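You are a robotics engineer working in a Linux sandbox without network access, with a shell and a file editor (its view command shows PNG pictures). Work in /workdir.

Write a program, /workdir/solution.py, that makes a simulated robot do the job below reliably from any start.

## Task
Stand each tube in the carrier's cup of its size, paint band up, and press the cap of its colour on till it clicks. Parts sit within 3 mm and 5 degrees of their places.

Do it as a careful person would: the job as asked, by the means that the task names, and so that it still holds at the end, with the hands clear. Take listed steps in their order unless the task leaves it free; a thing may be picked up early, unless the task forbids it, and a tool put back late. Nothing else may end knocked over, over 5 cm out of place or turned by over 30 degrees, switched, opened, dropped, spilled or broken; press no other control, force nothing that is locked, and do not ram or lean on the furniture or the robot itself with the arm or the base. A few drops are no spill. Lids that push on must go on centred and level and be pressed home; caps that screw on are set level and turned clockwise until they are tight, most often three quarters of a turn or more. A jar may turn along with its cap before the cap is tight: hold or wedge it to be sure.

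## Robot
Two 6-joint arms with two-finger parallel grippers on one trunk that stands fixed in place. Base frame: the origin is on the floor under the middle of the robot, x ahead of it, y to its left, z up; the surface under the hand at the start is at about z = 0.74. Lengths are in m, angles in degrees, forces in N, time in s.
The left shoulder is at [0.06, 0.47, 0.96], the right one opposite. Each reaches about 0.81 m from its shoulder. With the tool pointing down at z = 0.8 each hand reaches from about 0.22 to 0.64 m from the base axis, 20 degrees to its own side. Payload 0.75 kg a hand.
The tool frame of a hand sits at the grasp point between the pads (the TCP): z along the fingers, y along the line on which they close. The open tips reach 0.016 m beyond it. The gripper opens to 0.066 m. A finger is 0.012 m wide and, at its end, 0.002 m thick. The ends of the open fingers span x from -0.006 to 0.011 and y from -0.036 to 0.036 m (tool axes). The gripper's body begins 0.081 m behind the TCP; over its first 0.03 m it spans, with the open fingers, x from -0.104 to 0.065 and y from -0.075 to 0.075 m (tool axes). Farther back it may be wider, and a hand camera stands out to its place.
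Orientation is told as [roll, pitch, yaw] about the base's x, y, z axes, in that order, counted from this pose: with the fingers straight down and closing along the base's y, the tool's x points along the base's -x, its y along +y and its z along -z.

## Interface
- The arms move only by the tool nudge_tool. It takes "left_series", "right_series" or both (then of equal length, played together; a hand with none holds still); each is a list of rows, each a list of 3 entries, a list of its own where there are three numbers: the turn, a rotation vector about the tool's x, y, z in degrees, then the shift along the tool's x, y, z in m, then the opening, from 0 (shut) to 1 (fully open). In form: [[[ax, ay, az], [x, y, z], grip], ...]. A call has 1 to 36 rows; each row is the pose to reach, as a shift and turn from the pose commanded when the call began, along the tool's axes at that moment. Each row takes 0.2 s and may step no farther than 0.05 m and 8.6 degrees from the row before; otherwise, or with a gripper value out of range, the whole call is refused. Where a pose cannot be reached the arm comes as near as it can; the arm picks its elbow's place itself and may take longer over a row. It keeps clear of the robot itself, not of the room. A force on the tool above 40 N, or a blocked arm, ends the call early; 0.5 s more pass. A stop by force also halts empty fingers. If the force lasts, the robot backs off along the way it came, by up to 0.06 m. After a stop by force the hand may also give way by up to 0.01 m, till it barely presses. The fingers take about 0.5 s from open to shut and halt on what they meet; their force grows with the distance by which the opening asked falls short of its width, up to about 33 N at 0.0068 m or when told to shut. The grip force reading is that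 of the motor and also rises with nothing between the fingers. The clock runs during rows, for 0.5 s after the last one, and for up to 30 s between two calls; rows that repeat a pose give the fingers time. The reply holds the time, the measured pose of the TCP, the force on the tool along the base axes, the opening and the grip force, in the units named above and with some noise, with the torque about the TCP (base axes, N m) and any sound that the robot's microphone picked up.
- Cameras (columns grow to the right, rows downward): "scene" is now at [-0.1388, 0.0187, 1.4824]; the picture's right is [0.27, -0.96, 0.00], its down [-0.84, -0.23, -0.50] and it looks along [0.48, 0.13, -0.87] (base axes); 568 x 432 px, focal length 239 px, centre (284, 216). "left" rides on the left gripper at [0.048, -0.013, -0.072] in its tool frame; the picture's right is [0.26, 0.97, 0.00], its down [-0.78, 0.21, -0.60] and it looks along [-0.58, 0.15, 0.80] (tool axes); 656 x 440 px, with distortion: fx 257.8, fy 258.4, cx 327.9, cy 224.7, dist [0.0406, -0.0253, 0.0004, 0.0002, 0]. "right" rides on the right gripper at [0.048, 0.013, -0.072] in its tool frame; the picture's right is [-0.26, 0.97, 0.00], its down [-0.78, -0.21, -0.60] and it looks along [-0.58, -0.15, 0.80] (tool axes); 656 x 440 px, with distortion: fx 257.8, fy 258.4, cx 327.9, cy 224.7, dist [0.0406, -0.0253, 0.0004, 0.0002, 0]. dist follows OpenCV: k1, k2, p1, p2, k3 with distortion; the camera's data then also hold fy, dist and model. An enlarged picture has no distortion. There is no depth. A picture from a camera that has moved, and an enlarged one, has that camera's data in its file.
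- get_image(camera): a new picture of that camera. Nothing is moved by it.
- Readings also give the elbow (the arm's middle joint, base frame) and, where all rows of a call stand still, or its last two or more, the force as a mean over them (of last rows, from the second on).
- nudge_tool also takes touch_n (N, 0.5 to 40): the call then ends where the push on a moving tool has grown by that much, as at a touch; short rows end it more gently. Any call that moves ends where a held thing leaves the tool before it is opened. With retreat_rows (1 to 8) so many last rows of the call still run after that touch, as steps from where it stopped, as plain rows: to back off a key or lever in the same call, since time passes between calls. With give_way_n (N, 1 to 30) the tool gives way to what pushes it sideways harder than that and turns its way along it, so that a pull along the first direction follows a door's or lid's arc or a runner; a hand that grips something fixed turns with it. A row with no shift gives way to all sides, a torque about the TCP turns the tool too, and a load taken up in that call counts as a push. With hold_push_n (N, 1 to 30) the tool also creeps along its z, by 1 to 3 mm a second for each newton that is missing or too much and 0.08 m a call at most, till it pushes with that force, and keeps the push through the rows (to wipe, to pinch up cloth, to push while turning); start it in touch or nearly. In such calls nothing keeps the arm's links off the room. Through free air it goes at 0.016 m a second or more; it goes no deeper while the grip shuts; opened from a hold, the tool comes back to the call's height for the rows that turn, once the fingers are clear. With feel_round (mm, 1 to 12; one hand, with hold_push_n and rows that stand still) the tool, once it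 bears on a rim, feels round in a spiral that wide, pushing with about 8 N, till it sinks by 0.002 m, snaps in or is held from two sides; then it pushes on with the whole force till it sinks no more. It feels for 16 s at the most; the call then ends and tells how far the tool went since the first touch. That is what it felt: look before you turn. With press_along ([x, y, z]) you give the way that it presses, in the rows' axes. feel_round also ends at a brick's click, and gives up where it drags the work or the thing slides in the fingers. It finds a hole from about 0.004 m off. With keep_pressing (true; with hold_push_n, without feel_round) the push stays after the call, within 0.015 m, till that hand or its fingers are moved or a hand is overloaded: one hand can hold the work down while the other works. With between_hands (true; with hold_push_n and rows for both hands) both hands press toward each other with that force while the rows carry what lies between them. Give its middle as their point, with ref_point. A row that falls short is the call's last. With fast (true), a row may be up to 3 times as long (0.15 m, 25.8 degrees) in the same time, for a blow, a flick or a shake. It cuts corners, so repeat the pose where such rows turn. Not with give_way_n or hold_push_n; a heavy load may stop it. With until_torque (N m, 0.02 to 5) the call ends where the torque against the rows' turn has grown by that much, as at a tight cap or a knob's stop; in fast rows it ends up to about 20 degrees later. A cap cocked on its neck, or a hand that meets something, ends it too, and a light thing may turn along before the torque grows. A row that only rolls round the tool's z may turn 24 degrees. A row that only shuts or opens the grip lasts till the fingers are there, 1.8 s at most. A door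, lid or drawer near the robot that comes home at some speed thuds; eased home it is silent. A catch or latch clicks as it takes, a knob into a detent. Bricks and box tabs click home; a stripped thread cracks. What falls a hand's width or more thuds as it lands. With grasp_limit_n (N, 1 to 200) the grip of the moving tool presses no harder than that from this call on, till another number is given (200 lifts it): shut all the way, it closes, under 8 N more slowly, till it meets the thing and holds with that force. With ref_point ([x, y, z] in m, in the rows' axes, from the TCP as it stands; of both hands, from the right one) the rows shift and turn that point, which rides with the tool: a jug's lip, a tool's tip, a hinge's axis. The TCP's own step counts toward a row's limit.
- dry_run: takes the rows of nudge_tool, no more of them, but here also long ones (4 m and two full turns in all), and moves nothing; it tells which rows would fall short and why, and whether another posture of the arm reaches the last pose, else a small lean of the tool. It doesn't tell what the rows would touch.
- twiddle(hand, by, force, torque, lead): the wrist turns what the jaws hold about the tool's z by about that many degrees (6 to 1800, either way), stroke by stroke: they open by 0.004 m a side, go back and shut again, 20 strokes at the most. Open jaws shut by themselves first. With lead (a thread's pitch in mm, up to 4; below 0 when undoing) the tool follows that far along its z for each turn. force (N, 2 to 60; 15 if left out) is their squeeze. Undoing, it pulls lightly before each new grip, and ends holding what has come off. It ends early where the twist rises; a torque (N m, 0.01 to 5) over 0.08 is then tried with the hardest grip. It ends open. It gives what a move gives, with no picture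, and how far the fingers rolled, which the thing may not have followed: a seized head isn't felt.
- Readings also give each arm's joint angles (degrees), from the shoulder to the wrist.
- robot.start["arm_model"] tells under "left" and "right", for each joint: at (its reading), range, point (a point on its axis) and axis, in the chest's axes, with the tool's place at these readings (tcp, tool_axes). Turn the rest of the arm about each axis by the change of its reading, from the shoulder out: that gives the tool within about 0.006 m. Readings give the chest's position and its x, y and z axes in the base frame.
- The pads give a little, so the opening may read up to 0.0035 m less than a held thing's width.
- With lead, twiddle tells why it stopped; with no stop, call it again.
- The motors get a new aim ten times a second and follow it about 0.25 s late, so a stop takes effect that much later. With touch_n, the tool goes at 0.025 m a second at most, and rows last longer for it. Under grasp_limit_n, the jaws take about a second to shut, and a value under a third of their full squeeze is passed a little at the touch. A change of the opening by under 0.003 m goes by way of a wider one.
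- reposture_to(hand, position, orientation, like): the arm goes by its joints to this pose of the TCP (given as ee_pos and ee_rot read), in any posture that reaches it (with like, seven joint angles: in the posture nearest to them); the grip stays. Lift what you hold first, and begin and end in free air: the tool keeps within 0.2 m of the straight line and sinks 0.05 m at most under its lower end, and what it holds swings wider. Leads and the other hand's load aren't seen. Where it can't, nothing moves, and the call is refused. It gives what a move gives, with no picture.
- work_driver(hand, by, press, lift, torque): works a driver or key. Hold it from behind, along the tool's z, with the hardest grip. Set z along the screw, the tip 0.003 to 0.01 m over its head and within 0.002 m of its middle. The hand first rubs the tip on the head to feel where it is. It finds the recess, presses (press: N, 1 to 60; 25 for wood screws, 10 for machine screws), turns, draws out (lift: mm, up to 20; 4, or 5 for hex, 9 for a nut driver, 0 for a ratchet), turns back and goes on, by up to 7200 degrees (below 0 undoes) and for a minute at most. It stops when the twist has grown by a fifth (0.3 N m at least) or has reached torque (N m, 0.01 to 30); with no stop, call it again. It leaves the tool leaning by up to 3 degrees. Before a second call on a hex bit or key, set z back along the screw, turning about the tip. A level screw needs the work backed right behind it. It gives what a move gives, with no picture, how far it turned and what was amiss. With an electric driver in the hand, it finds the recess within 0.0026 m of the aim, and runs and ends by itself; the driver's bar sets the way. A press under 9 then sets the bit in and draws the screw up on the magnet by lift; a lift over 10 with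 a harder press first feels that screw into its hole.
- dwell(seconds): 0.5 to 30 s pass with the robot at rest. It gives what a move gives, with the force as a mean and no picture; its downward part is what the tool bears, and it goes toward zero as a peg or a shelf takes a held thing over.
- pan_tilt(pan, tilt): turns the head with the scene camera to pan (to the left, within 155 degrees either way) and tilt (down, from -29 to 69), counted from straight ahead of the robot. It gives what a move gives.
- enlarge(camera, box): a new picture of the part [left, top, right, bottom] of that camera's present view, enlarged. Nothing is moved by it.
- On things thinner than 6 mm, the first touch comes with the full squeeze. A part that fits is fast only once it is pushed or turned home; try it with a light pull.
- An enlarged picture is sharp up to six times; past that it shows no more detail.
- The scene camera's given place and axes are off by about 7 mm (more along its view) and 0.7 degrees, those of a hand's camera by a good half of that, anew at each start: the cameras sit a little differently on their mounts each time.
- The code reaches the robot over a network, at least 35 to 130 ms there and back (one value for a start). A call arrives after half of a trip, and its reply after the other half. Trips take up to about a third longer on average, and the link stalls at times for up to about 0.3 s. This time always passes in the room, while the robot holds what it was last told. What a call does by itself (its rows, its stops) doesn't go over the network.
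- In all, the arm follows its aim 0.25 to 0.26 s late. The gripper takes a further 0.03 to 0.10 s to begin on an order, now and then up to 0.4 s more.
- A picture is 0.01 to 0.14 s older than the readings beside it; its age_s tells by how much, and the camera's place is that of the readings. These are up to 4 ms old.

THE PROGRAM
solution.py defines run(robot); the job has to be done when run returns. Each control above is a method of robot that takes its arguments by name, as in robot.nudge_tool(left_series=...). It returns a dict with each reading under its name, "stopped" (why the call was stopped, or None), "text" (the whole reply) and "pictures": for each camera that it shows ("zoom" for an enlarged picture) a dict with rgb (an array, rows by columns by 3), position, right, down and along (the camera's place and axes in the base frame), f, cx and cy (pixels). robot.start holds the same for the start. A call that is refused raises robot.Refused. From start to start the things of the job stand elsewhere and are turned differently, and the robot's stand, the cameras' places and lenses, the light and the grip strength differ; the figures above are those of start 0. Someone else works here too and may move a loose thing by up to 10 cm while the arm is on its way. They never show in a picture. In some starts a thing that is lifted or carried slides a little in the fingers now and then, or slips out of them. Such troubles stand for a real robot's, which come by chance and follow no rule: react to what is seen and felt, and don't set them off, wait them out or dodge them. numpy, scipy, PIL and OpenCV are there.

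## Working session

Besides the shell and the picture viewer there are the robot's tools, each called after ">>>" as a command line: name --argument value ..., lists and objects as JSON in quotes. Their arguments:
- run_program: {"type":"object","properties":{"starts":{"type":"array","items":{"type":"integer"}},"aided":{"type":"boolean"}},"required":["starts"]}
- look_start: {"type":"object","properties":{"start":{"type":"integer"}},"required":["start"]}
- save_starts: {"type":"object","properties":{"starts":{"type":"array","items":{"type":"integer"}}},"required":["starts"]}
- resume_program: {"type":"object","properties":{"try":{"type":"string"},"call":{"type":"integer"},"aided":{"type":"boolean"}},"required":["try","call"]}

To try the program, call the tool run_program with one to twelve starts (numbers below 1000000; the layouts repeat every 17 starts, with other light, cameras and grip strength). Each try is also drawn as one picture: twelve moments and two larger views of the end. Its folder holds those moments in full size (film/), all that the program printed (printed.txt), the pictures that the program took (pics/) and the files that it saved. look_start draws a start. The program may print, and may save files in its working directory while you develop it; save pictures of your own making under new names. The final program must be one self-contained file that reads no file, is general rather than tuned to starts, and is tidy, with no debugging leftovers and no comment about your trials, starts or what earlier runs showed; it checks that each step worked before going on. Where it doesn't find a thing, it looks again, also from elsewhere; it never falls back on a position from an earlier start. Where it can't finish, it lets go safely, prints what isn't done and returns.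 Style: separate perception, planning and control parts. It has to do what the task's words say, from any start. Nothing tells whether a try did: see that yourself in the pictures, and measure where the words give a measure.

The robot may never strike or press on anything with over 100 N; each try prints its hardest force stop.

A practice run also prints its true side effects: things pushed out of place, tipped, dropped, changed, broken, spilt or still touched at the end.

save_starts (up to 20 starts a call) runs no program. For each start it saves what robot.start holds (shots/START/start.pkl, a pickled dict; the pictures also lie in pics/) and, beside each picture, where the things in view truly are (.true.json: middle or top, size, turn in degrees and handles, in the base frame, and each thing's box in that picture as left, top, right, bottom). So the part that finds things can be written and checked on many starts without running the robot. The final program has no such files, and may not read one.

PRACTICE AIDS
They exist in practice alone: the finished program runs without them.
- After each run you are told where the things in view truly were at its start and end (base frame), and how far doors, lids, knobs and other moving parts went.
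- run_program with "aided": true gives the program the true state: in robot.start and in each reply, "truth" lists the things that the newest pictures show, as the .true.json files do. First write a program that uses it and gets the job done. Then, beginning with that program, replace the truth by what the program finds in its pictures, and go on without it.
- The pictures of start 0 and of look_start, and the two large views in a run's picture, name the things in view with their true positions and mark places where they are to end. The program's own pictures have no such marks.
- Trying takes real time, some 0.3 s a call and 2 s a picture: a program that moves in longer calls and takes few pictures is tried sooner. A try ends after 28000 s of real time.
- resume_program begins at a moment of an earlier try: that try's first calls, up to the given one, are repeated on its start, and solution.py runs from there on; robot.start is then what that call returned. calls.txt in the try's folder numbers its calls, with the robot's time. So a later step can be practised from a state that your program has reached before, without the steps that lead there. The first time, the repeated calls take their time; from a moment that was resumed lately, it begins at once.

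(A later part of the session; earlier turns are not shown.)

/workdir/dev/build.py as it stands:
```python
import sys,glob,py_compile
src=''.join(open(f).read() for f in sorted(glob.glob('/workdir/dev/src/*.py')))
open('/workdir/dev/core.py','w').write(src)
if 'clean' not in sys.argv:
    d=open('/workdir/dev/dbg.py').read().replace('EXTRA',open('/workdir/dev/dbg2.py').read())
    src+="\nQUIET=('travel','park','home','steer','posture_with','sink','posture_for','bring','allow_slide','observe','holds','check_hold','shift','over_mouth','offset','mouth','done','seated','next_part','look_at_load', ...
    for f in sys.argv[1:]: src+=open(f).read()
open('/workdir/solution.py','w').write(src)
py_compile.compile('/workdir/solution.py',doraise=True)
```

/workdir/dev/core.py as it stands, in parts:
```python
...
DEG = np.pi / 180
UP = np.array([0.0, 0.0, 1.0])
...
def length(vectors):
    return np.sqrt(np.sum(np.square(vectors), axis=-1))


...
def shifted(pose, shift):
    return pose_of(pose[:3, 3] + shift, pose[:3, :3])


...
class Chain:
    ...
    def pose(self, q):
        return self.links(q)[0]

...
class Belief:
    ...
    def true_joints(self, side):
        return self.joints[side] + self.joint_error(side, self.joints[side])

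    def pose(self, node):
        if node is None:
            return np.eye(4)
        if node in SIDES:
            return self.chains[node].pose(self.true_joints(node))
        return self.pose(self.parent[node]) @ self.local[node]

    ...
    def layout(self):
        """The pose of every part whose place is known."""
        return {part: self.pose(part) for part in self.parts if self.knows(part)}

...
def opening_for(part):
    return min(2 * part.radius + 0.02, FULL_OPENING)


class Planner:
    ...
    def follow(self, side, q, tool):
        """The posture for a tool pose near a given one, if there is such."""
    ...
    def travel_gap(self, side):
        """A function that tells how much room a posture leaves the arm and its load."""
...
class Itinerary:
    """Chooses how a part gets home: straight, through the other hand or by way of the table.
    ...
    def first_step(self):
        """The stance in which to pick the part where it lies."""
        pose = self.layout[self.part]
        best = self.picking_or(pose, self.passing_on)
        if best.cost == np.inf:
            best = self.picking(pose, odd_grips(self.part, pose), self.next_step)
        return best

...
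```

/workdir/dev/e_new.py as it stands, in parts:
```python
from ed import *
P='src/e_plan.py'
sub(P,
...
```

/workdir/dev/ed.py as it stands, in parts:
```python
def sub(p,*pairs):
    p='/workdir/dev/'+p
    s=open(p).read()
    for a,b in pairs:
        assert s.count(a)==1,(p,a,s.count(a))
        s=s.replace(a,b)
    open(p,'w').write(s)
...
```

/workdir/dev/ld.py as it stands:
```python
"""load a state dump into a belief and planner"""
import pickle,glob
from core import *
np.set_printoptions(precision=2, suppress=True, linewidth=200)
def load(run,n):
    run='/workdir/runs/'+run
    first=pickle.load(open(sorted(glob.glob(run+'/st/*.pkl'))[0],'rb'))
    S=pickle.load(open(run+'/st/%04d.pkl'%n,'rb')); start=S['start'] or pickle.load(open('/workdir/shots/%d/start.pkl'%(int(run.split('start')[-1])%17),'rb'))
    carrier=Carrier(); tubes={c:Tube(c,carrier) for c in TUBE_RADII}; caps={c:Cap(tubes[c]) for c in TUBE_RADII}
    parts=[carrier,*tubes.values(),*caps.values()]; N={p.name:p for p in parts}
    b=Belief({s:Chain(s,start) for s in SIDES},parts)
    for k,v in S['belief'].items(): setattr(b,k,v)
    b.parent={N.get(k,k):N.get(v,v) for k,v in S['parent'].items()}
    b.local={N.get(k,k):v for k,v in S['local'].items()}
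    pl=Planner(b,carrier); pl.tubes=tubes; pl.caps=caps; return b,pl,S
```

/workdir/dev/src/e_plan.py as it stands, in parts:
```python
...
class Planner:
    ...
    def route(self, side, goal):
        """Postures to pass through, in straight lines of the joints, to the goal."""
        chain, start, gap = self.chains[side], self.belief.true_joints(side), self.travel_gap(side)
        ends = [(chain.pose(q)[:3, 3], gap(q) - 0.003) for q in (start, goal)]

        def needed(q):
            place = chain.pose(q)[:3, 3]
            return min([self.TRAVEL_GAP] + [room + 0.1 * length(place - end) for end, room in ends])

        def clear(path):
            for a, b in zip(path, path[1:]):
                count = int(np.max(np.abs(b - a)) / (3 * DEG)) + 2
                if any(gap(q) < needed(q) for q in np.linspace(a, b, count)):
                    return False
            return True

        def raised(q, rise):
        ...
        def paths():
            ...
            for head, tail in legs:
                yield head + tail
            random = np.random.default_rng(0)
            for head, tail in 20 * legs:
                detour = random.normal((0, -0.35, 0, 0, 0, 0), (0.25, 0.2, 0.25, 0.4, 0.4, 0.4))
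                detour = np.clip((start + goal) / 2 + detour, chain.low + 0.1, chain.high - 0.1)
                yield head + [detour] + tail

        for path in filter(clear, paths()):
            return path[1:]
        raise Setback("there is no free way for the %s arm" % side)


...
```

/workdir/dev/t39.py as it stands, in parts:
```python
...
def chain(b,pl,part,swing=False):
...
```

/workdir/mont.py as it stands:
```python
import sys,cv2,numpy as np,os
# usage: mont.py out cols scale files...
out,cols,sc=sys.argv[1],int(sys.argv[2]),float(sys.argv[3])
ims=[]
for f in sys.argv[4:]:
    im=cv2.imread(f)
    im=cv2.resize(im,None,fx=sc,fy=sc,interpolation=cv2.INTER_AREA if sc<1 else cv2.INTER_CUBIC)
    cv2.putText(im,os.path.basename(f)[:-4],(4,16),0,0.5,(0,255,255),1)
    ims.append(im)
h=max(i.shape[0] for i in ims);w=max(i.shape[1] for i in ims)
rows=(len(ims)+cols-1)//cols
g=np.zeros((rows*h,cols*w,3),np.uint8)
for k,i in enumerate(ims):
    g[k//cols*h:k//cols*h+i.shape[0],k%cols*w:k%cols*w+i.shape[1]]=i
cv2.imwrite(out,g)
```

```bash
cd /workdir/dev; export OMP_NUM_THREADS=1 OPENBLAS_NUM_THREADS=1; sed -n 259,310p ../runs/036_start106/out.txt | cut -c1-170; sed -n 620,645p ../runs/036_start106/out.txt | cut -c1-170; cat > t46.py <<'E'
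from ld import *
b,pl,S=load('036_start106',981)
part=pl.tubes['yellow']; it=Itinerary(pl,part); st=it.first_step(); print(st.cost,st.side,st.q/DEG, st.grip)
side=st.side; ch=b.chains[side]
tool=ch.pose(st.q); print(tool)
g=pl.follow(side,st.q,shifted(tool,0.06*UP)); print(g/DEG)
b.openings[side]=opening_for(part)
gap=pl.travel_gap(side); print('gap goal',gap(g),'start',gap(b.true_joints(side)), b.true_joints(side)/DEG, ch.pose(b.true_joints(side))[:3,3])
for r in (0.05,0.1,0.15,0.2):
    a=pl.follow(side,g,shifted(ch.pose(g),r*UP)); print(r, None if a is None else (a/DEG,gap(a)))
print({p.name:tuple(T[:3,3].round(3)) for p,T in b.layout().items()})
E
python3 t46.py
```

```text
   ## DROP 375 blue tube [505. 337. 846.]
377 [388s cpu 48] note blue tube practice drop
377 [388s cpu 48] take_stock
377 [388s cpu 48] back_off left
380 [389s cpu 48] back_off right
380 [389s cpu 48] survey
     386 scene carrier found n 479 share 0.94 sur 2.1 innov [-0.01  1.1  -0.76] err [ 0.95 -1.78  0.23] tilt 0/0.1
     387 scene yellow tube found n 212 share 0.82 sur 2.2 innov [-1.44 -1.23 -1.84] err [-0.78  1.82 -3.69] tilt 90/90.0
     388 scene red tube found n 236 share 0.94 sur 2.2 innov [-0.24 -0.29 -0.05] err [-2.29 -0.34 -0.82] tilt 90/90.2
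   search blue tube False  
     404 scene green tube found n 118 share 0.92 sur 0.6 innov [-0.05 -0.02 -0.65] err [ 1.45  0.71 -0.34] tilt 0/0.6
     405 scene yellow cap found n 58 share 0.95 sur 0.5 innov [-0.36 -0.2   0.31] err [ 3.61 -1.42  0.33] tilt 0/0.1
     406 scene red cap found n 65 share 0.95 sur 0.4 innov [-0.03  0.07 -0.13] err [-0.38 -4.03  0.21] tilt 0/0.0
     407 scene blue cap found n 73 share 0.93 sur 0.2 innov [-0.01  0.   -0.03] err [ 2.68 -3.42  0.29] tilt 0/0.1
     404 scene green cap found n 81 share 0.86 sur 0.6 innov [-0.23  0.06  0.32] err [ 1.79  0.87 -0.33] tilt 0/0.1
   search blue tube False  
   search blue tube True [200.86 399.57 770.55] err [-304.14   64.57   -5.45] tilt 110/94.1
     427 scene blue tube found n 84 share 0.70 sur 0.5 innov [-0.47 -0.19  1.04] err [-304.42   64.4    -4.82] tilt 110/94.8
462 [482s cpu 80] advance blue tube
462 [482s cpu 80] fetch blue tube
462 [483s cpu 82] inspect blue tube
462 [483s cpu 82] overlook left 
     467 left carrier found n 237 share 0.99 sur 0.7 innov [ 2.79  3.06 -1.86] err [ 1.03 -0.91  0.22] tilt 0/0.1
     467 left yellow tube hidden n 33 share 0.85 sur 1.2 innov [ 1.14 -1.94 -0.01] err [-0.84  1.8  -3.71] tilt 90/90.0
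     467 left red tube found n 215 share 0.79 sur 1.9 innov [ 1.62 -1.83 -0.9 ] err [-2.64 -0.49 -0.53] tilt 90/90.2
      poor 467 left blue tube seen 0.54 share 0.57 surprise 3.5
      poor 467 left blue tube seen 0.47 share 0.57 surprise 1.0
     467 left blue tube missing WIDE n 103 share 0.57 sur 1.0 innov [ 2.   -2.65  6.41] err [-304.51   64.35   -4.89] tilt 110/94.8
     467 left green tube found n 124 share 0.91 sur 1.1 innov [0.28 0.78 0.1 ] err [ 1.76  0.87 -0.51] tilt 0/0.3
     467 left green cap found n 73 share 0.97 sur 0.4 innov [-0.17  0.24  0.21] err [ 1.95  0.9  -0.47] tilt 0/0.1
467 [492s cpu 83] note blue tube there is no way to take the blue tube to its place
467 [492s cpu 83] take_stock
467 [492s cpu 83] back_off left
467 [492s cpu 83] back_off right
467 [492s cpu 83] survey
     474 scene carrier found n 480 share 0.95 sur 1.0 innov [-0.04  0.08  0.07] err [ 0.86 -0.8   0.22] tilt 0/0.1
     475 scene yellow tube found n 212 share 0.83 sur 1.1 innov [-0.59 -0.13 -0.55] err [-1.22  1.84 -3.51] tilt 90/90.0
     476 scene red tube found n 236 share 0.92 sur 1.7 innov [ 0.13 -0.06 -0.37] err [-2.74 -0.35 -0.54] tilt 90/90.2
      poor 477 scene blue tube seen 0.34 share 0.64 surprise 3.6
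     477 scene blue tube missing WIDE n 84 share 0.69 sur 0.4 innov [ 0.76 -0.03  2.5 ] err [-304.69   64.51   -4.85] tilt 110/94.8
   search blue tube False  
     490 scene green tube found n 118 share 0.92 sur 0.5 innov [ 0.   -0.04 -0.19] err [ 1.7   0.95 -0.55] tilt 0/0.3
     491 scene yellow cap found n 58 share 0.91 sur 0.3 innov [-0.03 -0.01  0.08] err [ 3.52 -1.32  0.32] tilt 0/0.1
     492 scene red cap found n 65 share 0.94 sur 0.4 innov [0.02 0.02 0.1 ] err [-0.52 -3.98  0.22] tilt 0/0.1
     493 scene blue cap found n 73 share 0.97 sur 0.2 innov [ 0.02  0.02 -0.05] err [ 2.59 -3.33  0.29] tilt 0/0.1
     490 scene green cap found n 81 share 0.85 sur 0.4 innov [-0.06  0.01 -0.01] err [ 2.    0.95 -0.53] tilt 0/0.1
   search blue tube True [503.06 335.87 775.63] err [-1.94  0.87 -0.37] tilt 110/109.9
     501 scene blue tube found n 260 share 0.85 sur 1.9 innov [ 1.23  0.31 -0.99] err [-1.05  1.12 -1.12] tilt 110/109.6
505 [550s cpu 105] advance blue tube
505 [550s cpu 105] fetch blue tube
505 [567s cpu 121] pick blue tube 
505 [567s cpu 121] grasp blue tube  
   ## heard 954 thud
955 [917s cpu 156] note yellow tube practice drop
955 [917s cpu 156] take_stock
955 [917s cpu 156] back_off left
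958 [918s cpu 156] back_off right
958 [918s cpu 156] survey
     966 scene carrier found n 433 share 0.92 sur 0.3 innov [-0.62  0.17  0.59] err [1.16 1.04 0.31] tilt 0/0.1
   search yellow tube True [ 605.26 -120.36  747.6 ] err [ 3.26  0.64 -2.4 ] tilt 90/89.9
     966 scene yellow tube found n 212 share 0.78 sur 0.6 innov [ 2.76 -0.46 -2.84] err [ 4.25  0.5  -3.42] tilt 90/90.0
     966 scene red tube found n 102 share 0.91 sur 1.3 innov [-0.29 -0.44 -0.14] err [ 0.97  1.11 -0.13] tilt 0/0.3
     971 scene blue tube found n 110 share 0.94 sur 0.5 innov [-0.32  0.12  0.31] err [ 0.68  1.17 -0.32] tilt 0/0.8
     972 scene green tube found n 118 share 0.91 sur 0.6 innov [-0.24  0.12  0.14] err [ 1.89  2.68 -0.51] tilt 0/0.5
     973 scene yellow cap found n 58 share 0.90 sur 0.1 innov [-0.02  0.    0.04] err [3.9  0.61 0.27] tilt 0/0.1
     966 scene red cap found n 66 share 0.97 sur 0.2 innov [ 0.02  0.02 -0.03] err [ 1.13  0.95 -0.3 ] tilt 0/0.2
     971 scene blue cap found n 73 share 0.95 sur 0.5 innov [-0.15  0.07  0.17] err [ 1.4   0.91 -0.48] tilt 0/0.3
     972 scene green cap found n 81 share 0.83 sur 0.2 innov [-0.08  0.04  0.06] err [ 2.3   2.58 -0.53] tilt 0/0.2
973 [928s cpu 159] advance yellow tube
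973 [928s cpu 159] fetch yellow tube
973 [930s cpu 162] pick yellow tube 
973 [930s cpu 162] grasp yellow tube  
974 [947s cpu 177] note yellow tube there is no free way for the right arm
974 [947s cpu 177] take_stock
974 [947s cpu 177] back_off left
974 [947s cpu 177] back_off right
974 [947s cpu 177] survey
     978 scene carrier found n 421 share 0.95 sur 0.3 innov [-0.44  0.1   0.44] err [1.17 1.08 0.32] tilt 0/0.1
9.373278776027563 right [  43.58   59.98   61.54  -52.76   45.3  -136.72] [[-0.53  0.   -0.85  0.01]
 [ 0.    1.    0.    0.  ]
 [ 0.85  0.   -0.53  0.02]
 [ 0.    0.    0.    1.  ]]
[[ 0.65  0.38  0.66  0.59]
 [ 0.61 -0.78 -0.15 -0.12]
 [ 0.46  0.5  -0.73  0.76]
 [ 0.    0.    0.    1.  ]]
[  43.58   53.02   62.9   -48.72   48.85 -142.63]
gap goal 0.02195777973485711 start 0.06489999999999999 [-18.61 -19.77 118.05  -0.33  81.95   0.1 ] [ 0.3  -0.55  1.02]
0.05 (array([  43.58,   48.32,   61.82,  -45.27,   52.79, -148.09]), np.float64(0.019357911865010145))
0.1 (array([  43.58,   44.74,   58.64,  -42.03,   57.69, -153.76]), np.float64(0.041750110918689534))
0.15 (array([  43.58,   42.54,   53.  ,  -39.16,   63.64, -159.61]), np.float64(0.06489999999999999))
0.2 (array([  43.58,   42.31,   43.87,  -36.75,   71.04, -165.85]), np.float64(0.06489999999999999))
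{'carrier': (np.float64(0.632), np.float64(-0.165), np.float64(0.74)), 'yellow tube': (np.float64(0.607), np.float64(-0.121), np.float64(0.746)), 'red tube': (np.float64(0.597), np.float64(-0.185), np.float64(0.813)), 'blue tube': (np.float64(0.658), np.float64(-0.15), np.float64(0.813)), 'green tube': (np.float64(0.724), np.float64(-0.112), np.float64(0.812)), 'yellow cap': (np.float64(0.689), np.float64(-0.386), np.float64(0.75)), 'red cap': (np.float64(0.597), np.float64(-0.185), np.float64(0.871)), 'blue cap': (np.float64(0.658), np.float64(-0.15), np.float64(0.871)), 'green cap': (np.float64(0.724), np.float64(-0.112), np.float64(0.87))}
```

```bash
cd /workdir/dev; export OMP_NUM_THREADS=1 OPENBLAS_NUM_THREADS=1; grep -n "note\|DROP\|search" ../runs/036_start105/out.txt | cut -c1-170| tail -42; ls ../runs/036_start105 ../runs/036_start105/st | tr '\n' ' '; grep -n "note\|DROP\|search" ../runs/036_start113/out.txt | cut -c1-170| tail -42;
```

```text
117:   search yellow tube False  
119:   search yellow tube False  
121:   search yellow tube True [491.25 321.4  748.64] err [ 13.25  -6.6  -17.36] tilt 76/89.9
130:   search yellow tube False  
131:214 [249s cpu 51] note yellow tube the yellow tube isn't seen where it was
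137:   search yellow tube False  
145:   search yellow tube False  
146:   search yellow tube False  
148:   search yellow tube False  
150:   search yellow tube False  
152:   search yellow tube False  
154:   search yellow tube False  
156:   search yellow tube False  
158:   search yellow tube True [445.66 301.49 751.87] err [-32.34 -26.51 -14.13] tilt 76/95.9
169:   search yellow tube False  
170:289 [342s cpu 85] note yellow tube the yellow tube isn't seen where it was
176:   search yellow tube False  
184:   search yellow tube False  
185:   search yellow tube False  
187:   search yellow tube True [487.91 343.23 765.55] err [ 9.91 15.23 -0.45] tilt 76/77.0
205:   ## DROP 353 blue tube [390. 409. 931.]
206:355 [423s cpu 112] note blue tube practice drop
214:   search blue tube True [403.42 394.9  753.63] err [ 4.42  3.9  -5.37] tilt 90/90.4
229:378 [454s cpu 124] note blue tube there is no way to take the blue tube to its place
251:392 [475s cpu 133] note blue tube there is no way to take the blue tube to its place
282:   ## DROP 425 green tube [467.  37. 931.]
284:427 [511s cpu 139] note green tube practice drop
294:   search green tube True [805.29 303.62 757.18] err [ 4.29 -1.38 -0.82] tilt 90/90.2
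305:451 [541s cpu 147] note green tube there is no way to take the green tube to its place
324:470 [560s cpu 152] note green tube there is no way to take the green tube to its place
469:   ## DROP 662 red tube [640. 123. 974.]
471:664 [716s cpu 164] note red tube practice drop
478:   search red tube True [623.29 119.79 808.38] err [-3.71 -2.21  3.38] tilt 0/0.2
608:829 [834s cpu 178] note blue tube there is no way to take the blue tube to its place
628:843 [846s cpu 183] note blue tube there is no way to take the blue tube to its place
648:857 [859s cpu 188] note blue tube there is no way to take the blue tube to its place
667:873 [871s cpu 191] note green tube there is no way to take the green tube to its place
686:891 [883s cpu 194] note green tube there is no way to take the green tube to its place
705:909 [895s cpu 196] note green tube there is no way to take the green tube to its place
725:925 [908s cpu 201] note blue tube there is no way to take the blue tube to its place
758:    self.note(part, setback)
763:  File "solution.py", line 2447, in _note
../runs/036_start105: calls.txt film film.png log.pkl out.txt ov pics printed.txt solution.py st  ../runs/036_start105/st: 0000.pkl 0110.pkl 0135.pkl 0139.pkl 0205.pkl 0214.pkl 0278.pkl 0289.pkl 0335.pkl 0352.pkl 0355.pkl 0374.pkl 0378.pkl 0388.pkl 0392.pkl 0402.pkl 0420.pkl 0427.pkl 0445.pkl 0451.pkl 0464.pkl 0470.pkl 0483.pkl 0504.pkl 0554.pkl 0578.pkl 0632.pkl 0658.pkl 0664.pkl 0683.pkl 0704.pkl 0750.pkl 0773.pkl 0818.pkl 0829.pkl 0839.pkl 0843.pkl 0853.pkl 0857.pkl 0867.pkl 0873.pkl 0885.pkl 0891.pkl 0903.pkl 0909.pkl 0921.pkl 244:391 [460s cpu 91] note blue tube the blue tube isn't seen where it was
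252:   search blue tube False  
258:   search blue tube False  
259:   search blue tube False  
261:   search blue tube False  
263:   search blue tube False  
265:   search blue tube False  
267:   search blue tube False  
269:   search blue tube False  
271:   search blue tube False  
273:   search blue tube False  
275:   search blue tube False  
277:   search blue tube False  
279:   search blue tube True [ 480.84 -595.77  754.78] err [-117.16 -388.77  -23.22] tilt 112/90.0
295:   ## DROP 496 green tube [553. 248. 898.]
297:498 [611s cpu 140] note green tube practice drop
308:   search blue tube False  
309:   search green tube True [591.74 282.49 754.9 ] err [ 7.74 -3.51 -3.1 ] tilt 90/90.3
316:   search blue tube False  
317:   search blue tube False  
319:   search blue tube False  
321:   search blue tube False  
323:   search blue tube False  
325:   search blue tube False  
327:   search blue tube False  
329:   search blue tube False  
331:   search blue tube False  
333:   search blue tube False  
335:   search blue tube True [ 601.13 -219.83  766.57] err [  3.13 -12.83 -11.43] tilt 112/108.1
480:774 [866s cpu 196] note yellow tube there is no way to take the yellow tube to its place
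502:789 [875s cpu 198] note yellow tube there is no way to take the yellow tube to its place
523:804 [885s cpu 200] note yellow tube there is no way to take the yellow tube to its place
544:819 [895s cpu 202] note yellow tube there is no way to take the yellow tube to its place
564:834 [904s cpu 204] note yellow tube there is no way to take the yellow tube to its place
584:849 [914s cpu 206] note yellow tube there is no way to take the yellow tube to its place
725:1000 [1018s cpu 214] note yellow tube there is no way to take the yellow tube to its place
747:1014 [1026s cpu 215] note yellow tube there is no way to take the yellow tube to its place
769:1028 [1034s cpu 216] note yellow tube there is no way to take the yellow tube to its place
797:   ## DROP 1061 red tube [ 361.    0. 1000.]
799:1063 [1057s cpu 219] note red tube practice drop
851:    self.note(part, setback)
856:  File "solution.py", line 2447, in _note
```

```bash
cd /workdir/dev; export OMP_NUM_THREADS=1 OPENBLAS_NUM_THREADS=1; sed -n 205,232p ../runs/036_start105/out.txt | cut -c1-170; cat mont.py; python3 mont.py 036_start105 o378 o392
```

```text
   ## DROP 353 blue tube [390. 409. 931.]
355 [423s cpu 112] note blue tube practice drop
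355 [423s cpu 112] take_stock
355 [423s cpu 112] back_off left
358 [425s cpu 112] back_off right
358 [425s cpu 112] survey
     364 scene carrier found n 450 share 0.91 sur 1.3 innov [-2.44  0.11  2.72] err [-0.06 -1.79  0.22] tilt 0/0.1
     365 scene yellow tube found n 207 share 0.81 sur 1.9 innov [ 1.3  -2.58 -4.43] err [ 5.44  3.12 -5.98] tilt 76/75.6
     366 scene red tube found n 236 share 0.89 sur 0.8 innov [ 0.02  0.11 -0.24] err [ 0.29  0.07 -0.97] tilt 90/90.1
   search blue tube True [403.42 394.9  753.63] err [ 4.42  3.9  -5.37] tilt 90/90.4
     369 scene blue tube found n 260 share 0.87 sur 0.4 innov [-1.11 -0.87  1.52] err [ 3.98  3.56 -4.78] tilt 90/90.5
     366 scene green tube found n 284 share 0.86 sur 0.6 innov [ 0.07  0.09 -0.1 ] err [ 0.83  0.52 -1.12] tilt 90/90.1
     374 scene yellow cap found n 58 share 0.90 sur 0.5 innov [-0.04  0.04 -0.22] err [-1.9  -2.67  0.27] tilt 0/0.1
     366 scene red cap found n 65 share 1.00 sur 0.2 innov [-0.01 -0.03  0.02] err [-1.25 -0.71 -0.08] tilt 0/0.1
     374 scene blue cap found n 73 share 0.97 sur 0.2 innov [ 0.05  0.02 -0.07] err [-1.84 -2.49  0.37] tilt 0/0.0
     374 scene green cap found n 81 share 0.99 sur 0.2 innov [ 0.03  0.02 -0.04] err [-2.12 -3.08  0.31] tilt 0/0.1
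374 [446s cpu 121] advance blue tube
374 [446s cpu 121] fetch blue tube
374 [448s cpu 123] inspect blue tube
374 [448s cpu 123] overlook left 
     378 left red tube found n 71 share 0.81 sur 0.5 innov [2.44 0.52 0.4 ] err [ 0.38  0.12 -0.96] tilt 90/90.1
     378 left blue tube found n 216 share 0.78 sur 1.8 innov [-1.93 -2.55  2.63] err [ 1.94  1.84 -1.82] tilt 90/90.6
     378 left green tube found n 94 share 0.77 sur 0.7 innov [0.01 0.23 0.07] err [ 0.97  0.49 -1.18] tilt 90/90.1
     378 left red cap found n 28 share 1.00 sur 0.7 innov [ 0.13 -0.    0.36] err [-1.15 -0.78 -0.1 ] tilt 0/0.1
378 [454s cpu 124] note blue tube there is no way to take the blue tube to its place
378 [454s cpu 124] take_stock
378 [454s cpu 124] back_off left
378 [454s cpu 124] back_off right
import sys,glob
from PIL import Image,ImageDraw
run=sys.argv[1]; ns=sys.argv[2:]
M=Image.new('RGB',(3*560,((len(ns)+2)//3)*390))
for i,n in enumerate(ns):
    f=glob.glob('/workdir/runs/%s/%s'%(run,'pics/%03d_*.png'%int(n) if n[0]!='o' else 'ov/%03d_*.jpg'%int(n[1:])))[0]
    im=Image.open(f).convert('RGB'); im=im.resize((560,int(560*im.height/im.width)),Image.LANCZOS); ImageDraw.Draw(im).text((4,4),f.split('/')[-1],fill=(255,255,0)); M.paste(im,(i%3*560,i//3*390))
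M.save('/workdir/dev/m.png')
```

```bash
cd /workdir/dev; python3 mont.py 036_start105 366 369 378 392 887 905 2>&1 | tail -1; ls ../runs/036_start105/pics | sed -n 60,140p | tr '\n' ' '
```

```text
IndexError: list index out of range
059_left.png 073_left.json 073_left.png 082_left.json 082_left.png 091_right.json 091_right.png 095_right.json 095_right.png 105_right.json 105_right.png 118_right.json 118_right.png 128_right.json 128_right.png 144_left.json 144_left.png 147_left.json 147_left.png 150_left.json 150_left.png 157_left.json 157_left.png 175_scene.json 175_scene.png 176_zoom.json 176_zoom.png 177_zoom.json 177_zoom.png 178_zoom.json 178_zoom.png 179_zoom.json 179_zoom.png 180_zoom.json 180_zoom.png 181_zoom.json 181_zoom.png 182_zoom.json 182_zoom.png 183_zoom.json 183_zoom.png 184_zoom.json 184_zoom.png 185_zoom.json 185_zoom.png 186_zoom.json 186_zoom.png 190_scene.json 190_scene.png 191_zoom.json 191_zoom.png 192_zoom.json 192_zoom.png 193_zoom.json 193_zoom.png 194_zoom.json 194_zoom.png 195_zoom.json 195_zoom.png 196_zoom.json 196_zoom.png 197_zoom.json 197_zoom.png 201_scene.json 201_scene.png 202_zoom.json 202_zoom.png 203_zoom.json 203_zoom.png 204_zoom.json 204_zoom.png 205_zoom.json 205_zoom.png 206_zoom.json 206_zoom.png 207_zoom.json 207_zoom.png 208_zoom.json 208_zoom.png 209_zoom.json 209_zoom.png 
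```

View /workdir/dev/m.png

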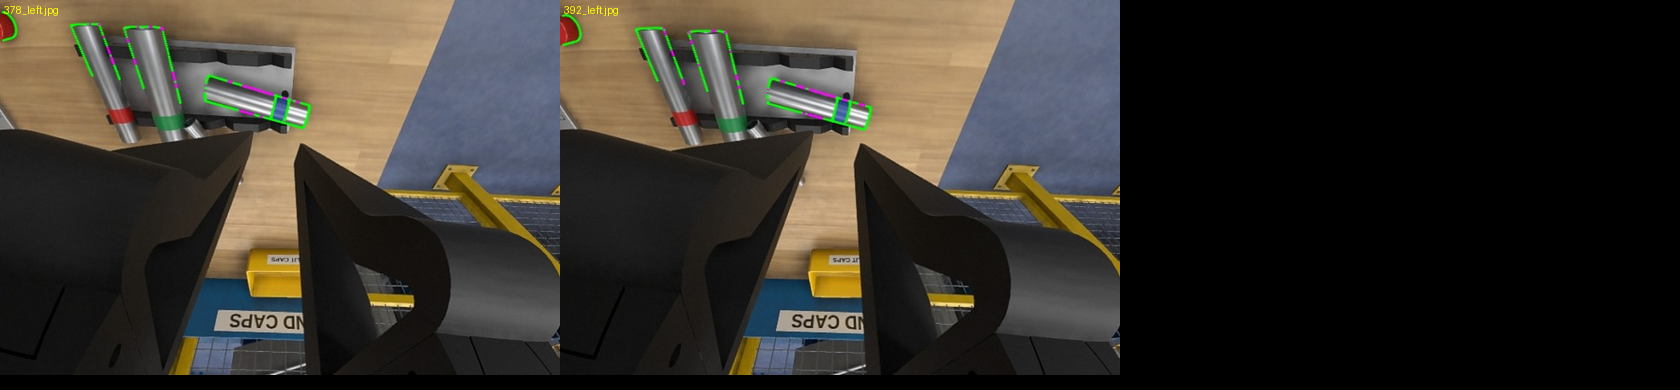

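```bash
cd /workdir/dev; export OMP_NUM_THREADS=1 OPENBLAS_NUM_THREADS=1; rm -rf src_v7; cp -r src src_v7; cat > e11.py <<'E'
from ed import *
sub('src/e_plan.py',
('''        """Postures to pass through, in straight lines of the joints, to the goal."""
''','''        """Postures to pass through, in straight lines of the joints, to the goal.

        A tighter way is taken only where there is no roomy one.
        """
'''),
('''        def needed(q):
            place = chain.pose(q)[:3, 3]
            return min([self.TRAVEL_GAP] + [room + 0.1 * length(place - end) for end, room in ends])

        def clear(path):
            for a, b in zip(path, path[1:]):
                count = int(np.max(np.abs(b - a)) / (3 * DEG)) + 2
                if any(gap(q) < needed(q) for q in np.linspace(a, b, count)):
                    return False
            return True
''','''        def needed(q, squeeze):
            place = chain.pose(q)[:3, 3]
            roomy = min([self.TRAVEL_GAP]
                        + [room + 0.1 * length(place - end) for end, room in ends])
            return min(roomy, max(roomy - squeeze, self.LEAST_GAP))

        def clear(path, squeeze):
            for a, b in zip(path, path[1:]):
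                count = int(np.max(np.abs(b - a)) / (3 * DEG)) + 2
                if any(gap(q) < needed(q, squeeze) for q in np.linspace(a, b, count)):
                    return False
            return True
'''),
('''        for path in filter(clear, paths()):
            return path[1:]
''','''        for squeeze, path in itertools.product((0, 0.012), paths()):
            if clear(path, squeeze):
                return path[1:]
'''))
E
python3 e11.py; python3 build.py; cat >> t46.py <<'E'
import time; t=time.time(); print(np.array(pl.route(side,g))/DEG, time.time()-t)
E
python3 t46.py | tail -4
```

```text
0.2 (array([  43.58,   42.31,   43.87,  -36.75,   71.04, -165.85]), np.float64(0.06489999999999999))
{'carrier': (np.float64(0.632), np.float64(-0.165), np.float64(0.74)), 'yellow tube': (np.float64(0.607), np.float64(-0.121), np.float64(0.746)), 'red tube': (np.float64(0.597), np.float64(-0.185), np.float64(0.813)), 'blue tube': (np.float64(0.658), np.float64(-0.15), np.float64(0.813)), 'green tube': (np.float64(0.724), np.float64(-0.112), np.float64(0.812)), 'yellow cap': (np.float64(0.689), np.float64(-0.386), np.float64(0.75)), 'red cap': (np.float64(0.597), np.float64(-0.185), np.float64(0.871)), 'blue cap': (np.float64(0.658), np.float64(-0.15), np.float64(0.871)), 'green cap': (np.float64(0.724), np.float64(-0.112), np.float64(0.87))}
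[[  43.58   44.74   58.64  -42.03   57.69 -153.76]
 [  43.58   53.02   62.9   -48.72   48.85 -142.63]] 11.972535610198975
```

```bash
cd /workdir/dev; cat res.py r1.py; sed -n '975,984p' ../runs/036_start106/calls.txt | cut -c1-150; cat > r1.py <<'E'
RESUME='/workdir/runs/036_start106/st/0974.pkl'; FORGET=[]
E
ls ../runs/036_start106/st | grep 097; python3 build.py res.py r1.py
```

```text
# practice only: go on from a saved state
def _restore(self, r, robot):
    S = pickle.load(open(RESUME, 'rb')); N = {p.name: p for p in self.parts}; b = self.belief
    for k, v in S['belief'].items(): setattr(b, k, v)
    b.parent = {N.get(k, k): N.get(v, v) for k, v in S['parent'].items()}
    b.local = {N.get(k, k): v for k, v in S['local'].items()}
    for s, a in self.rig.arms.items():
        for k, v in S['arms'][s].items(): setattr(a, k, v)
    self.skills.clicked = {N[n] for n in S['clicked']}; self.uncalibrated = []
    for n in FORGET: b.forget(N[n])
    self.rig.move('dwell', seconds=0.5); self.eyes.take('scene')
def _restart(self, robot):
    S = pickle.load(open(RESUME, 'rb'))
    for c, p in S['start']['pictures'].items(): p['rgb'] = np.zeros((432, 568, 3) if c == 'scene' else (440, 656, 3), np.uint8)
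    robot.start = S['start']
wrap(Job, '__init__', before=_restart, after=_restore)
RESUME='/workdir/runs/033_start104/st/0559.pkl'; FORGET=['blue cap']
975 918.8 s pan_tilt
976 920.2 s dwell
977 920.3 s get_image
978 920.4 s enlarge
979 920.6 s enlarge
980 920.7 s enlarge
981 920.8 s enlarge
982 925.1 s nudge_tool
983 941.9 s pan_tilt
984 943.2 s dwell
0973.pkl
0974.pkl
```

>>> resume_program --try "036_start106" --call 974 --aided true

```text
start 106: the program crashed; ended at 1016 s after 135 calls; force stops 0; side effects: none; picture: runs/037_start106/film.png
truly, at the start (base frame, m): tube carrier middle [0.634, -0.173, 0.763], turned 30.0 degrees; yellow banded tube middle [0.44, 0.292, 0.766], turned -90.0 degrees; red banded tube middle [0.44, 0.164, 0.77], turned -90.0 degrees; blue banded tube middle [0.44, 0.356, 0.773], turned -90.0 degrees; green banded tube middle [0.44, 0.228, 0.777], turned -90.0 degrees; end cap middle [0.685, -0.387, 0.75], turned -52.0 degrees; end cap middle [0.305, -0.207, 0.75], turned 16.0 degrees; end cap middle [0.503, -0.446, 0.75], turned 113.0 degrees; end cap middle [0.366, -0.061, 0.75], turned -9.0 degrees
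truly, at the end (base frame, m): tube carrier middle [0.634, -0.171, 0.763], turned 29.0 degrees; yellow banded tube middle [0.633, -0.126, 0.758], turned 110.0 degrees; red banded tube middle [0.596, -0.186, 0.813], turned -113.0 degrees; blue banded tube middle [0.657, -0.151, 0.813], turned 156.0 degrees; green banded tube middle [0.723, -0.115, 0.813], turned -91.0 degrees; end cap middle [0.685, -0.387, 0.75], turned -52.0 degrees; end cap middle [0.596, -0.186, 0.871], turned -154.0 degrees; end cap middle [0.657, -0.151, 0.871], turned -97.0 degrees; end cap middle [0.723, -0.115, 0.871], turned -28.0 degrees
Setback: there is no way to take the yellow tube to its place
Setback: there is no way to take the yellow tube to its place
Setback: there is no way to take the yellow tube to its place
Setback: there is no way to take the yellow tube to its place
Setback: there is no way to take the yellow tube to its place
Setback: there is no way to take the yellow tube to its place
Setback: there is no way to take the yellow tube to its place
Setback: there is no way to take the yellow tube to its place
too many setbacks (practice limit)
```

```bash
cd /workdir/dev; grep -v "scene .* found" ../runs/037_start106/out.txt | cut -c1-170 | head -50; ls ../runs/037_start106/ov | head -40 | tr '\n' ' '
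```

```text
   ## MOVED 1 yellow tube [0.44, 0.292, 0.766] -> [0.633, -0.126, 0.758] 110.0 90
   ## MOVED 1 red tube [0.44, 0.164, 0.77] -> [0.596, -0.186, 0.813] -113.0 0
   ## MOVED 1 blue tube [0.44, 0.356, 0.773] -> [0.657, -0.151, 0.813] 156.0 0
   ## MOVED 1 green tube [0.44, 0.228, 0.777] -> [0.723, -0.115, 0.813] -91.0 0
   ## MOVED 1 red cap [0.305, -0.207, 0.75] -> [0.596, -0.186, 0.871] -154.0 0
   ## MOVED 1 blue cap [0.503, -0.446, 0.75] -> [0.657, -0.151, 0.871] -97.0 0
   ## MOVED 1 green cap [0.366, -0.061, 0.75] -> [0.723, -0.115, 0.871] -28.0 0
3 [2s cpu 1] work
3 [2s cpu 1] take_stock
3 [2s cpu 1] back_off left
3 [2s cpu 1] back_off right
3 [2s cpu 1] survey
      poor 7 scene yellow tube seen 1.00 share 0.18 surprise 0.8
      poor 7 scene yellow tube seen 0.88 share 0.45 surprise 3.8
     7 scene yellow tube missing WIDE n 187 share 0.45 sur 3.8 innov [40.51 -4.   -0.95] err [-26.45   5.45 -11.68] tilt 90/89.9
   search yellow tube False  
   search yellow tube True [ 644.53 -125.94  749.73] err [11.53  0.06 -8.27] tilt 90/90.2
25 [21s cpu 8] advance yellow tube
25 [21s cpu 8] fetch yellow tube
25 [21s cpu 8] inspect yellow tube
25 [21s cpu 8] overlook right 
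     30 right carrier found n 203 share 0.88 sur 0.8 innov [-0.41  0.31 -1.04] err [1.18 1.13 0.32] tilt 0/0.1
      poor 30 right yellow tube seen 0.93 share 0.75 surprise 4.2
      poor 30 right yellow tube seen 0.87 share 0.60 surprise 1.4
     30 right yellow tube missing WIDE n 185 share 0.60 sur 1.4 innov [-6.91  2.58  2.87] err [11.72  0.03 -8.46] tilt 90/90.3
     30 right red tube found n 92 share 0.86 sur 0.4 innov [-0.09 -0.01  0.05] err [ 0.86  1.15 -0.13] tilt 0/0.2
     30 right blue tube hidden n 73 share 0.78 sur 0.2 innov [-0.04 -0.02  0.13] err [ 0.71  1.2  -0.3 ] tilt 0/0.7
     30 right green tube hidden n 55 share 0.80 sur 0.3 innov [ 0.16 -0.02 -0.28] err [ 0.87  2.74 -0.53] tilt 0/0.5
     30 right yellow cap found n 58 share 0.90 sur 0.6 innov [ 0.32  0.14 -0.88] err [3.89 0.69 0.27] tilt 0/0.1
     30 right red cap found n 66 share 1.00 sur 0.6 innov [-0.06 -0.14  0.29] err [ 1.01  1.03 -0.2 ] tilt 0/0.3
     30 right blue cap found n 74 share 1.00 sur 1.1 innov [-0.51  0.09  0.55] err [ 1.15  1.03 -0.23] tilt 0/0.3
     30 right green cap found n 81 share 0.89 sur 1.4 innov [-0.68  0.11  0.65] err [ 0.89  2.73 -0.19] tilt 0/0.3
30 [25s cpu 9] note yellow tube there is no way to take the yellow tube to its place
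30 [25s cpu 9] take_stock
30 [25s cpu 9] back_off left
30 [25s cpu 9] back_off right
30 [25s cpu 9] survey
      poor 37 scene yellow tube seen 0.93 share 0.79 surprise 4.5
40 [31s cpu 10] advance yellow tube
40 [31s cpu 10] fetch yellow tube
40 [31s cpu 10] inspect yellow tube
40 [31s cpu 10] overlook right 
     45 right carrier found n 206 share 0.87 sur 0.7 innov [-0.2   0.14  0.28] err [1.22 1.15 0.32] tilt 0/0.1
      poor 45 right yellow tube seen 0.84 share 0.53 surprise 1.2
     45 right yellow tube missing WIDE n 183 share 0.63 sur 1.2 innov [-6.21  1.17  4.26] err [10.38  0.63 -8.84] tilt 90/90.5
     45 right red tube found n 92 share 0.86 sur 0.6 innov [-0.08  0.   -0.05] err [ 0.88  1.16 -0.11] tilt 0/0.2
     45 right blue tube hidden n 74 share 0.82 sur 0.3 innov [-0.04  0.02  0.04] err [ 0.62  1.26 -0.17] tilt 0/0.7
     45 right green tube hidden n 55 share 0.82 sur 0.5 innov [ 0.23 -0.06 -0.32] err [ 0.53  2.83 -0.21] tilt 0/0.5
     45 right yellow cap found n 58 share 0.84 sur 0.3 innov [ 0.23  0.09 -0.47] err [3.89 0.75 0.27] tilt 0/0.1
     45 right red cap found n 66 share 0.98 sur 0.2 innov [-0.05 -0.08  0.11] err [ 1.06  1.04 -0.23] tilt 0/0.3
007_scene.jpg 013_scene.jpg 014_scene.jpg 015_scene.jpg 025_scene.jpg 030_right.jpg 037_scene.jpg 038_scene.jpg 039_scene.jpg 040_scene.jpg 045_right.jpg 052_scene.jpg 053_scene.jpg 054_scene.jpg 055_scene.jpg 060_right.jpg 067_scene.jpg 068_scene.jpg 069_scene.jpg 070_scene.jpg 075_right.jpg 082_scene.jpg 083_scene.jpg 084_scene.jpg 085_scene.jpg 090_right.jpg 097_scene.jpg 098_scene.jpg 099_scene.jpg 100_scene.jpg 105_right.jpg 112_scene.jpg 113_scene.jpg 114_scene.jpg 115_scene.jpg 120_right.jpg 127_scene.jpg 128_scene.jpg 129_scene.jpg 130_scene.jpg 
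```

View /workdir/runs/037_start106/film.png

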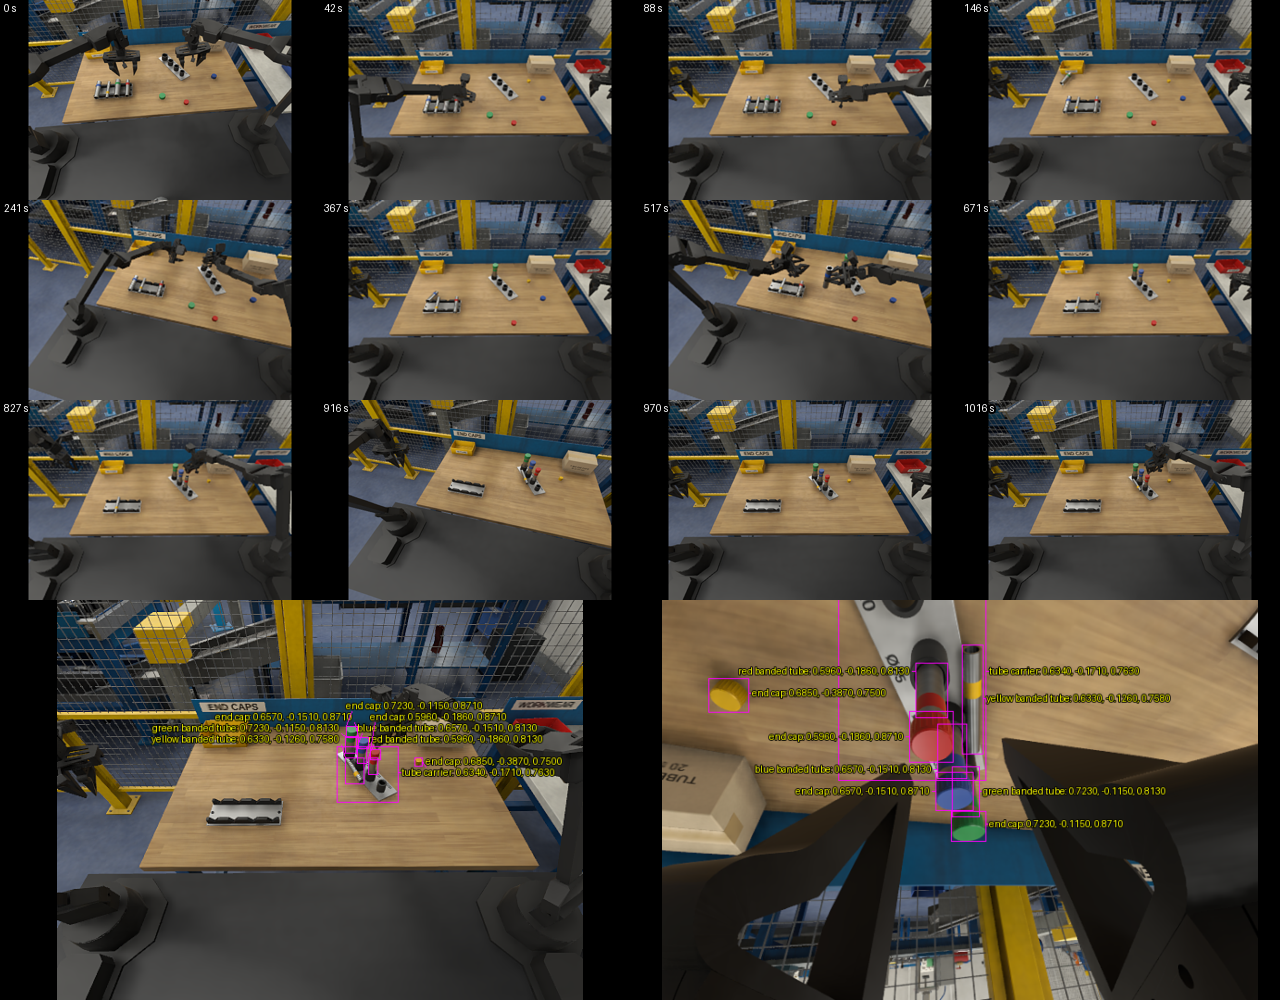

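```bash
cd /workdir/dev; export OMP_NUM_THREADS=1 OPENBLAS_NUM_THREADS=1; cat t14.py | head -40; python3 build.py clean; wc -l ../solution.py; awk 'length>100' ../solution.py | wc -l; python3 -m pyflakes ../solution.py 2>&1 | head; (timeout 500 python3 t14.py 0 1 2 3 4 5 6 7 8 > t14a.txt 2>&1 & timeout 500 python3 t14.py 9 10 11 12 13 14 15 16 > t14b.txt 2>&1; wait); tail -30 t14a.txt | cut -c1-200; tail -30 t14b.txt | cut -c1-200
```

```text
"""dry plan of the whole job on each layout"""
from off import *
import sys
def dry(b,pl,verbose=True):
    out=[]; ok=True
    order=pl.order(list(pl.caps.values()),Counter())
    for cap in order:
        for part in (cap.mate,cap):
            txt=part.name.replace(' ','')[:1]+part.name.split()[1][0]+':'
            for k in range(6):
                side=b.parent[part]; it=Itinerary(pl,part)
                if side is None:
                    st=it.first_step()
                    if st.cost==np.inf: txt+='NOPICK'; ok=False; break
                    b.joints[st.side]=st.q; b.hang(part,st.side,b.pose(st.side)@st.grip,np.eye(6)); txt+='%s%.0f(%.1f)'%(st.side[0].upper(),np.arccos(-st.grip[2,2])/DEG,st.cost)
                    continue
                g=b.local[part]; d=it.placing(side,g); t=it.passing_on(side,g) if d.cost>it.EASY else d
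                if t.cost<d.cost and t.side!=side:
                    gi,ta=pl.meeting(part,side,g,t.grip); b.joints[ta.side]=ta.q; b.hang(part,ta.side,b.pose(ta.side)@ta.grip,np.eye(6)); txt+='>H%.0f'%(np.arccos(-t.grip[2,2])/DEG); b.joints[side]=pl.parked(side)
                    txt+='{%.0f}'%(1000*ball_gap(*(np.vstack(b.chains[s.side].balls(s.q,opening_for(part))) for s in (gi,ta))))
                elif t.cost<d.cost:
                    b.hang(part,None,b.chains[side].pose(t.q)@t.grip,np.eye(6)); txt+='>T(%.2f %.2f)'%tuple(b.pose(part)[:2,3])
                elif d.cost==np.inf: txt+='NOPLACE'; ok=False; break
                else:
                    try: w=pl.waiting(part,d); txt+='[%.1f %d]'%(d.cost,1000*(b.chains[side].pose(w)[2,3]-b.chains[side].pose(d.q)[2,3]))
                    except Setback: txt+='NOWAIT'; ok=False
                    break
            b.hang(part,part.mate,part.home(b.layout()),np.eye(6)); out.append(txt)
            for s in SIDES: b.joints[s]=pl.parked(s)
    return ok,' '.join(out)
if __name__=='__main__':
  for i in map(int,sys.argv[1:]):
    t=time.time(); b,pl=setup(i); ok,txt=dry(b,pl); print(i,ok,'%.0fs'%(time.time()-t),txt,flush=True)
2312 ../solution.py
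0
python3.13: No module named pyflakes
0 True 11s gt:L72(0.7)[0.1 71] gc:R30(0.1)[0.0 52] bt:L72(0.6)[0.0 148] bc:L15(0.9)[0.0 52] rt:L72(1.0)[0.1 148] rc:R40(1.4)[0.8 52] yt:L90(2.8)[0.6 148] yc:L40(1.1)[0.3 52]
1 True 7s gt:L72(0.9)[0.4 71] gc:L48(2.9)[0.4 52] bt:L72(0.7)[0.1 148] bc:R48(1.7)[0.8 52] rt:L72(1.1)[0.1 148] rc:R40(0.8)[0.1 52] yt:L80(2.0)[0.0 148] yc:R30(0.3)[0.0 52]
2 True 9s yt:L80(5.6)[2.9 71] yc:R55(8.3)[5.4 52] rt:L72(1.7)[0.4 148] rc:R48(1.5)[0.6 52] bt:L72(0.7)[0.1 148] bc:R40(0.7)[0.0 52] gt:L72(0.5)[0.1 148] gc:R30(0.3)[0.0 52]
3 True 7s yt:L80(8.0)>H80{16}[0.8 72] yc:R48(2.8)[2.0 52] rt:L72(1.8)[0.5 148] rc:R40(1.1)[0.4 52] bt:L72(0.7)[0.1 148] bc:R30(0.4)[0.1 52] gt:L72(0.5)[0.1 148] gc:R30(0.3)[0.0 52]
4 True 11s gt:L72(8.3)>H72{10}[2.9 71] gc:R55(4.7)[1.9 52] bt:L72(5.8)>H72{10}[0.4 148] bc:R40(0.9)[0.2 52] rt:L72(5.6)>H72{11}[0.2 148] rc:R30(0.3)[0.0 52] yt:L72(6.1)>H72{11}[0.2 148] yc:R30(0.0)[0.
5 True 8s gt:L65(3.1)[2.0 72] gc:R40(1.4)[0.7 52] bt:L72(1.1)[0.5 148] bc:L40(0.8)[0.1 52] rt:L72(1.3)[0.4 148] rc:R40(0.9)[0.2 52] yt:L90(2.7)[0.5 148] yc:R40(1.0)[0.3 52]
6 True 10s bt:L72(1.0)[0.4 72] bc:R30(0.6)[0.3 52] rt:L72(1.8)[0.5 148] rc:R40(1.0)[0.4 52] yt:L80(2.2)[0.1 148] yc:R40(1.1)[0.5 52] gt:L72(4.9)[4.5 148] gc:R40(0.9)[0.4 52]
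7 True 7s yt:L80(3.2)[1.4 71] yc:R48(1.7)[0.5 52] rt:L72(1.6)[0.3 148] rc:R40(0.8)[0.1 52] bt:L72(0.7)[0.1 148] bc:R30(0.2)[0.0 52] gt:L72(0.5)[0.1 148] gc:R30(0.3)[0.0 52]
8 True 6s yt:L80(8.0)>H80{16}[0.8 71] yc:R48(3.1)[1.9 52] rt:L72(2.7)[1.4 148] rc:R48(1.7)[0.5 52] bt:L72(1.1)[0.5 148] bc:L30(0.7)[0.7 52] gt:L72(0.5)[0.1 148] gc:L30(0.3)[0.0 52]
9 True 7s yt:L80(2.1)[0.0 72] yc:R48(2.5)[1.2 52] rt:L72(1.8)[0.5 148] rc:R40(0.7)[0.1 52] bt:L72(1.4)[0.8 148] bc:R30(0.3)[0.0 52] gt:L72(3.5)[3.1 148] gc:R30(0.3)[0.0 52]
10 True 18s yt:L80(2.5)[0.0 71] yc:R30(6.0)>T(0.40 0.06)L40(0.8)[0.1 52] bt:L72(0.7)[0.1 148] bc:R48(4.0)[2.9 52] rt:L72(1.6)[0.3 148] rc:R30(6.2)>T(0.40 0.06)L40(1.1)[0.4 52] gt:L72(0.8)[0.4 148] gc:
11 True 7s yt:L80(9.4)>H80{16}[2.3 72] yc:R55(5.3)[2.0 52] rt:L72(6.7)>H72{11}[0.5 148] rc:R48(1.3)[0.4 52] bt:L72(5.5)>H72{10}[0.2 148] bc:R30(0.4)[0.1 52] gt:L72(5.4)>H72{10}[0.2 148] gc:R30(0.3)[0.
12 True 10s rt:L72(1.4)[0.1 72] rc:R30(0.3)[0.0 52] yt:L80(4.7)[1.4 148] yc:R30(0.3)[0.0 52] bt:L72(0.7)[0.1 148] bc:R30(1.5)[1.2 52] gt:L72(0.4)[0.0 148] gc:R48(4.1)[3.4 52]
13 True 7s gt:L72(2.1)[1.6 72] gc:R48(2.5)[1.3 52] bt:L72(0.8)[0.2 148] bc:R40(1.1)[0.4 52] rt:L72(1.1)[0.1 148] rc:R30(0.5)[0.2 52] yt:L80(2.0)[0.0 148] yc:R30(0.3)[0.0 52]
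14 True 9s yt:L72(6.5)>H72{11}[0.2 71] yc:R30(0.3)[0.0 52] rt:L65(4.2)[2.0 148] rc:R30(0.4)[0.2 52] bt:L72(1.2)[0.6 148] bc:R30(0.5)[0.2 52] gt:L72(0.6)[0.1 148] gc:R30(0.5)[0.2 52]
15 True 19s yt:L80(2.0)[0.1 72] yc:R30(6.0)>T(0.40 0.06)L40(0.8)[0.1 52] bt:L72(0.7)[0.1 148] bc:L40(0.8)[0.1 52] rt:L72(1.7)[0.3 148] rc:R30(6.4)>T(0.40 0.06)L40(1.1)[0.4 52] gt:L72(0.8)[0.5 148] gc:
16 True 8s yt:L72(6.7)>H72{11}[0.4 71] yc:R40(1.0)[0.4 52] rt:L80(7.0)>H72{15}[0.4 148] rc:R40(0.7)[0.1 52] bt:L72(5.6)>H72{10}[0.3 148] bc:R30(0.5)[0.2 52] gt:L72(0.8)[0.3 148] gc:R30(0.4)[0.1 52]
```

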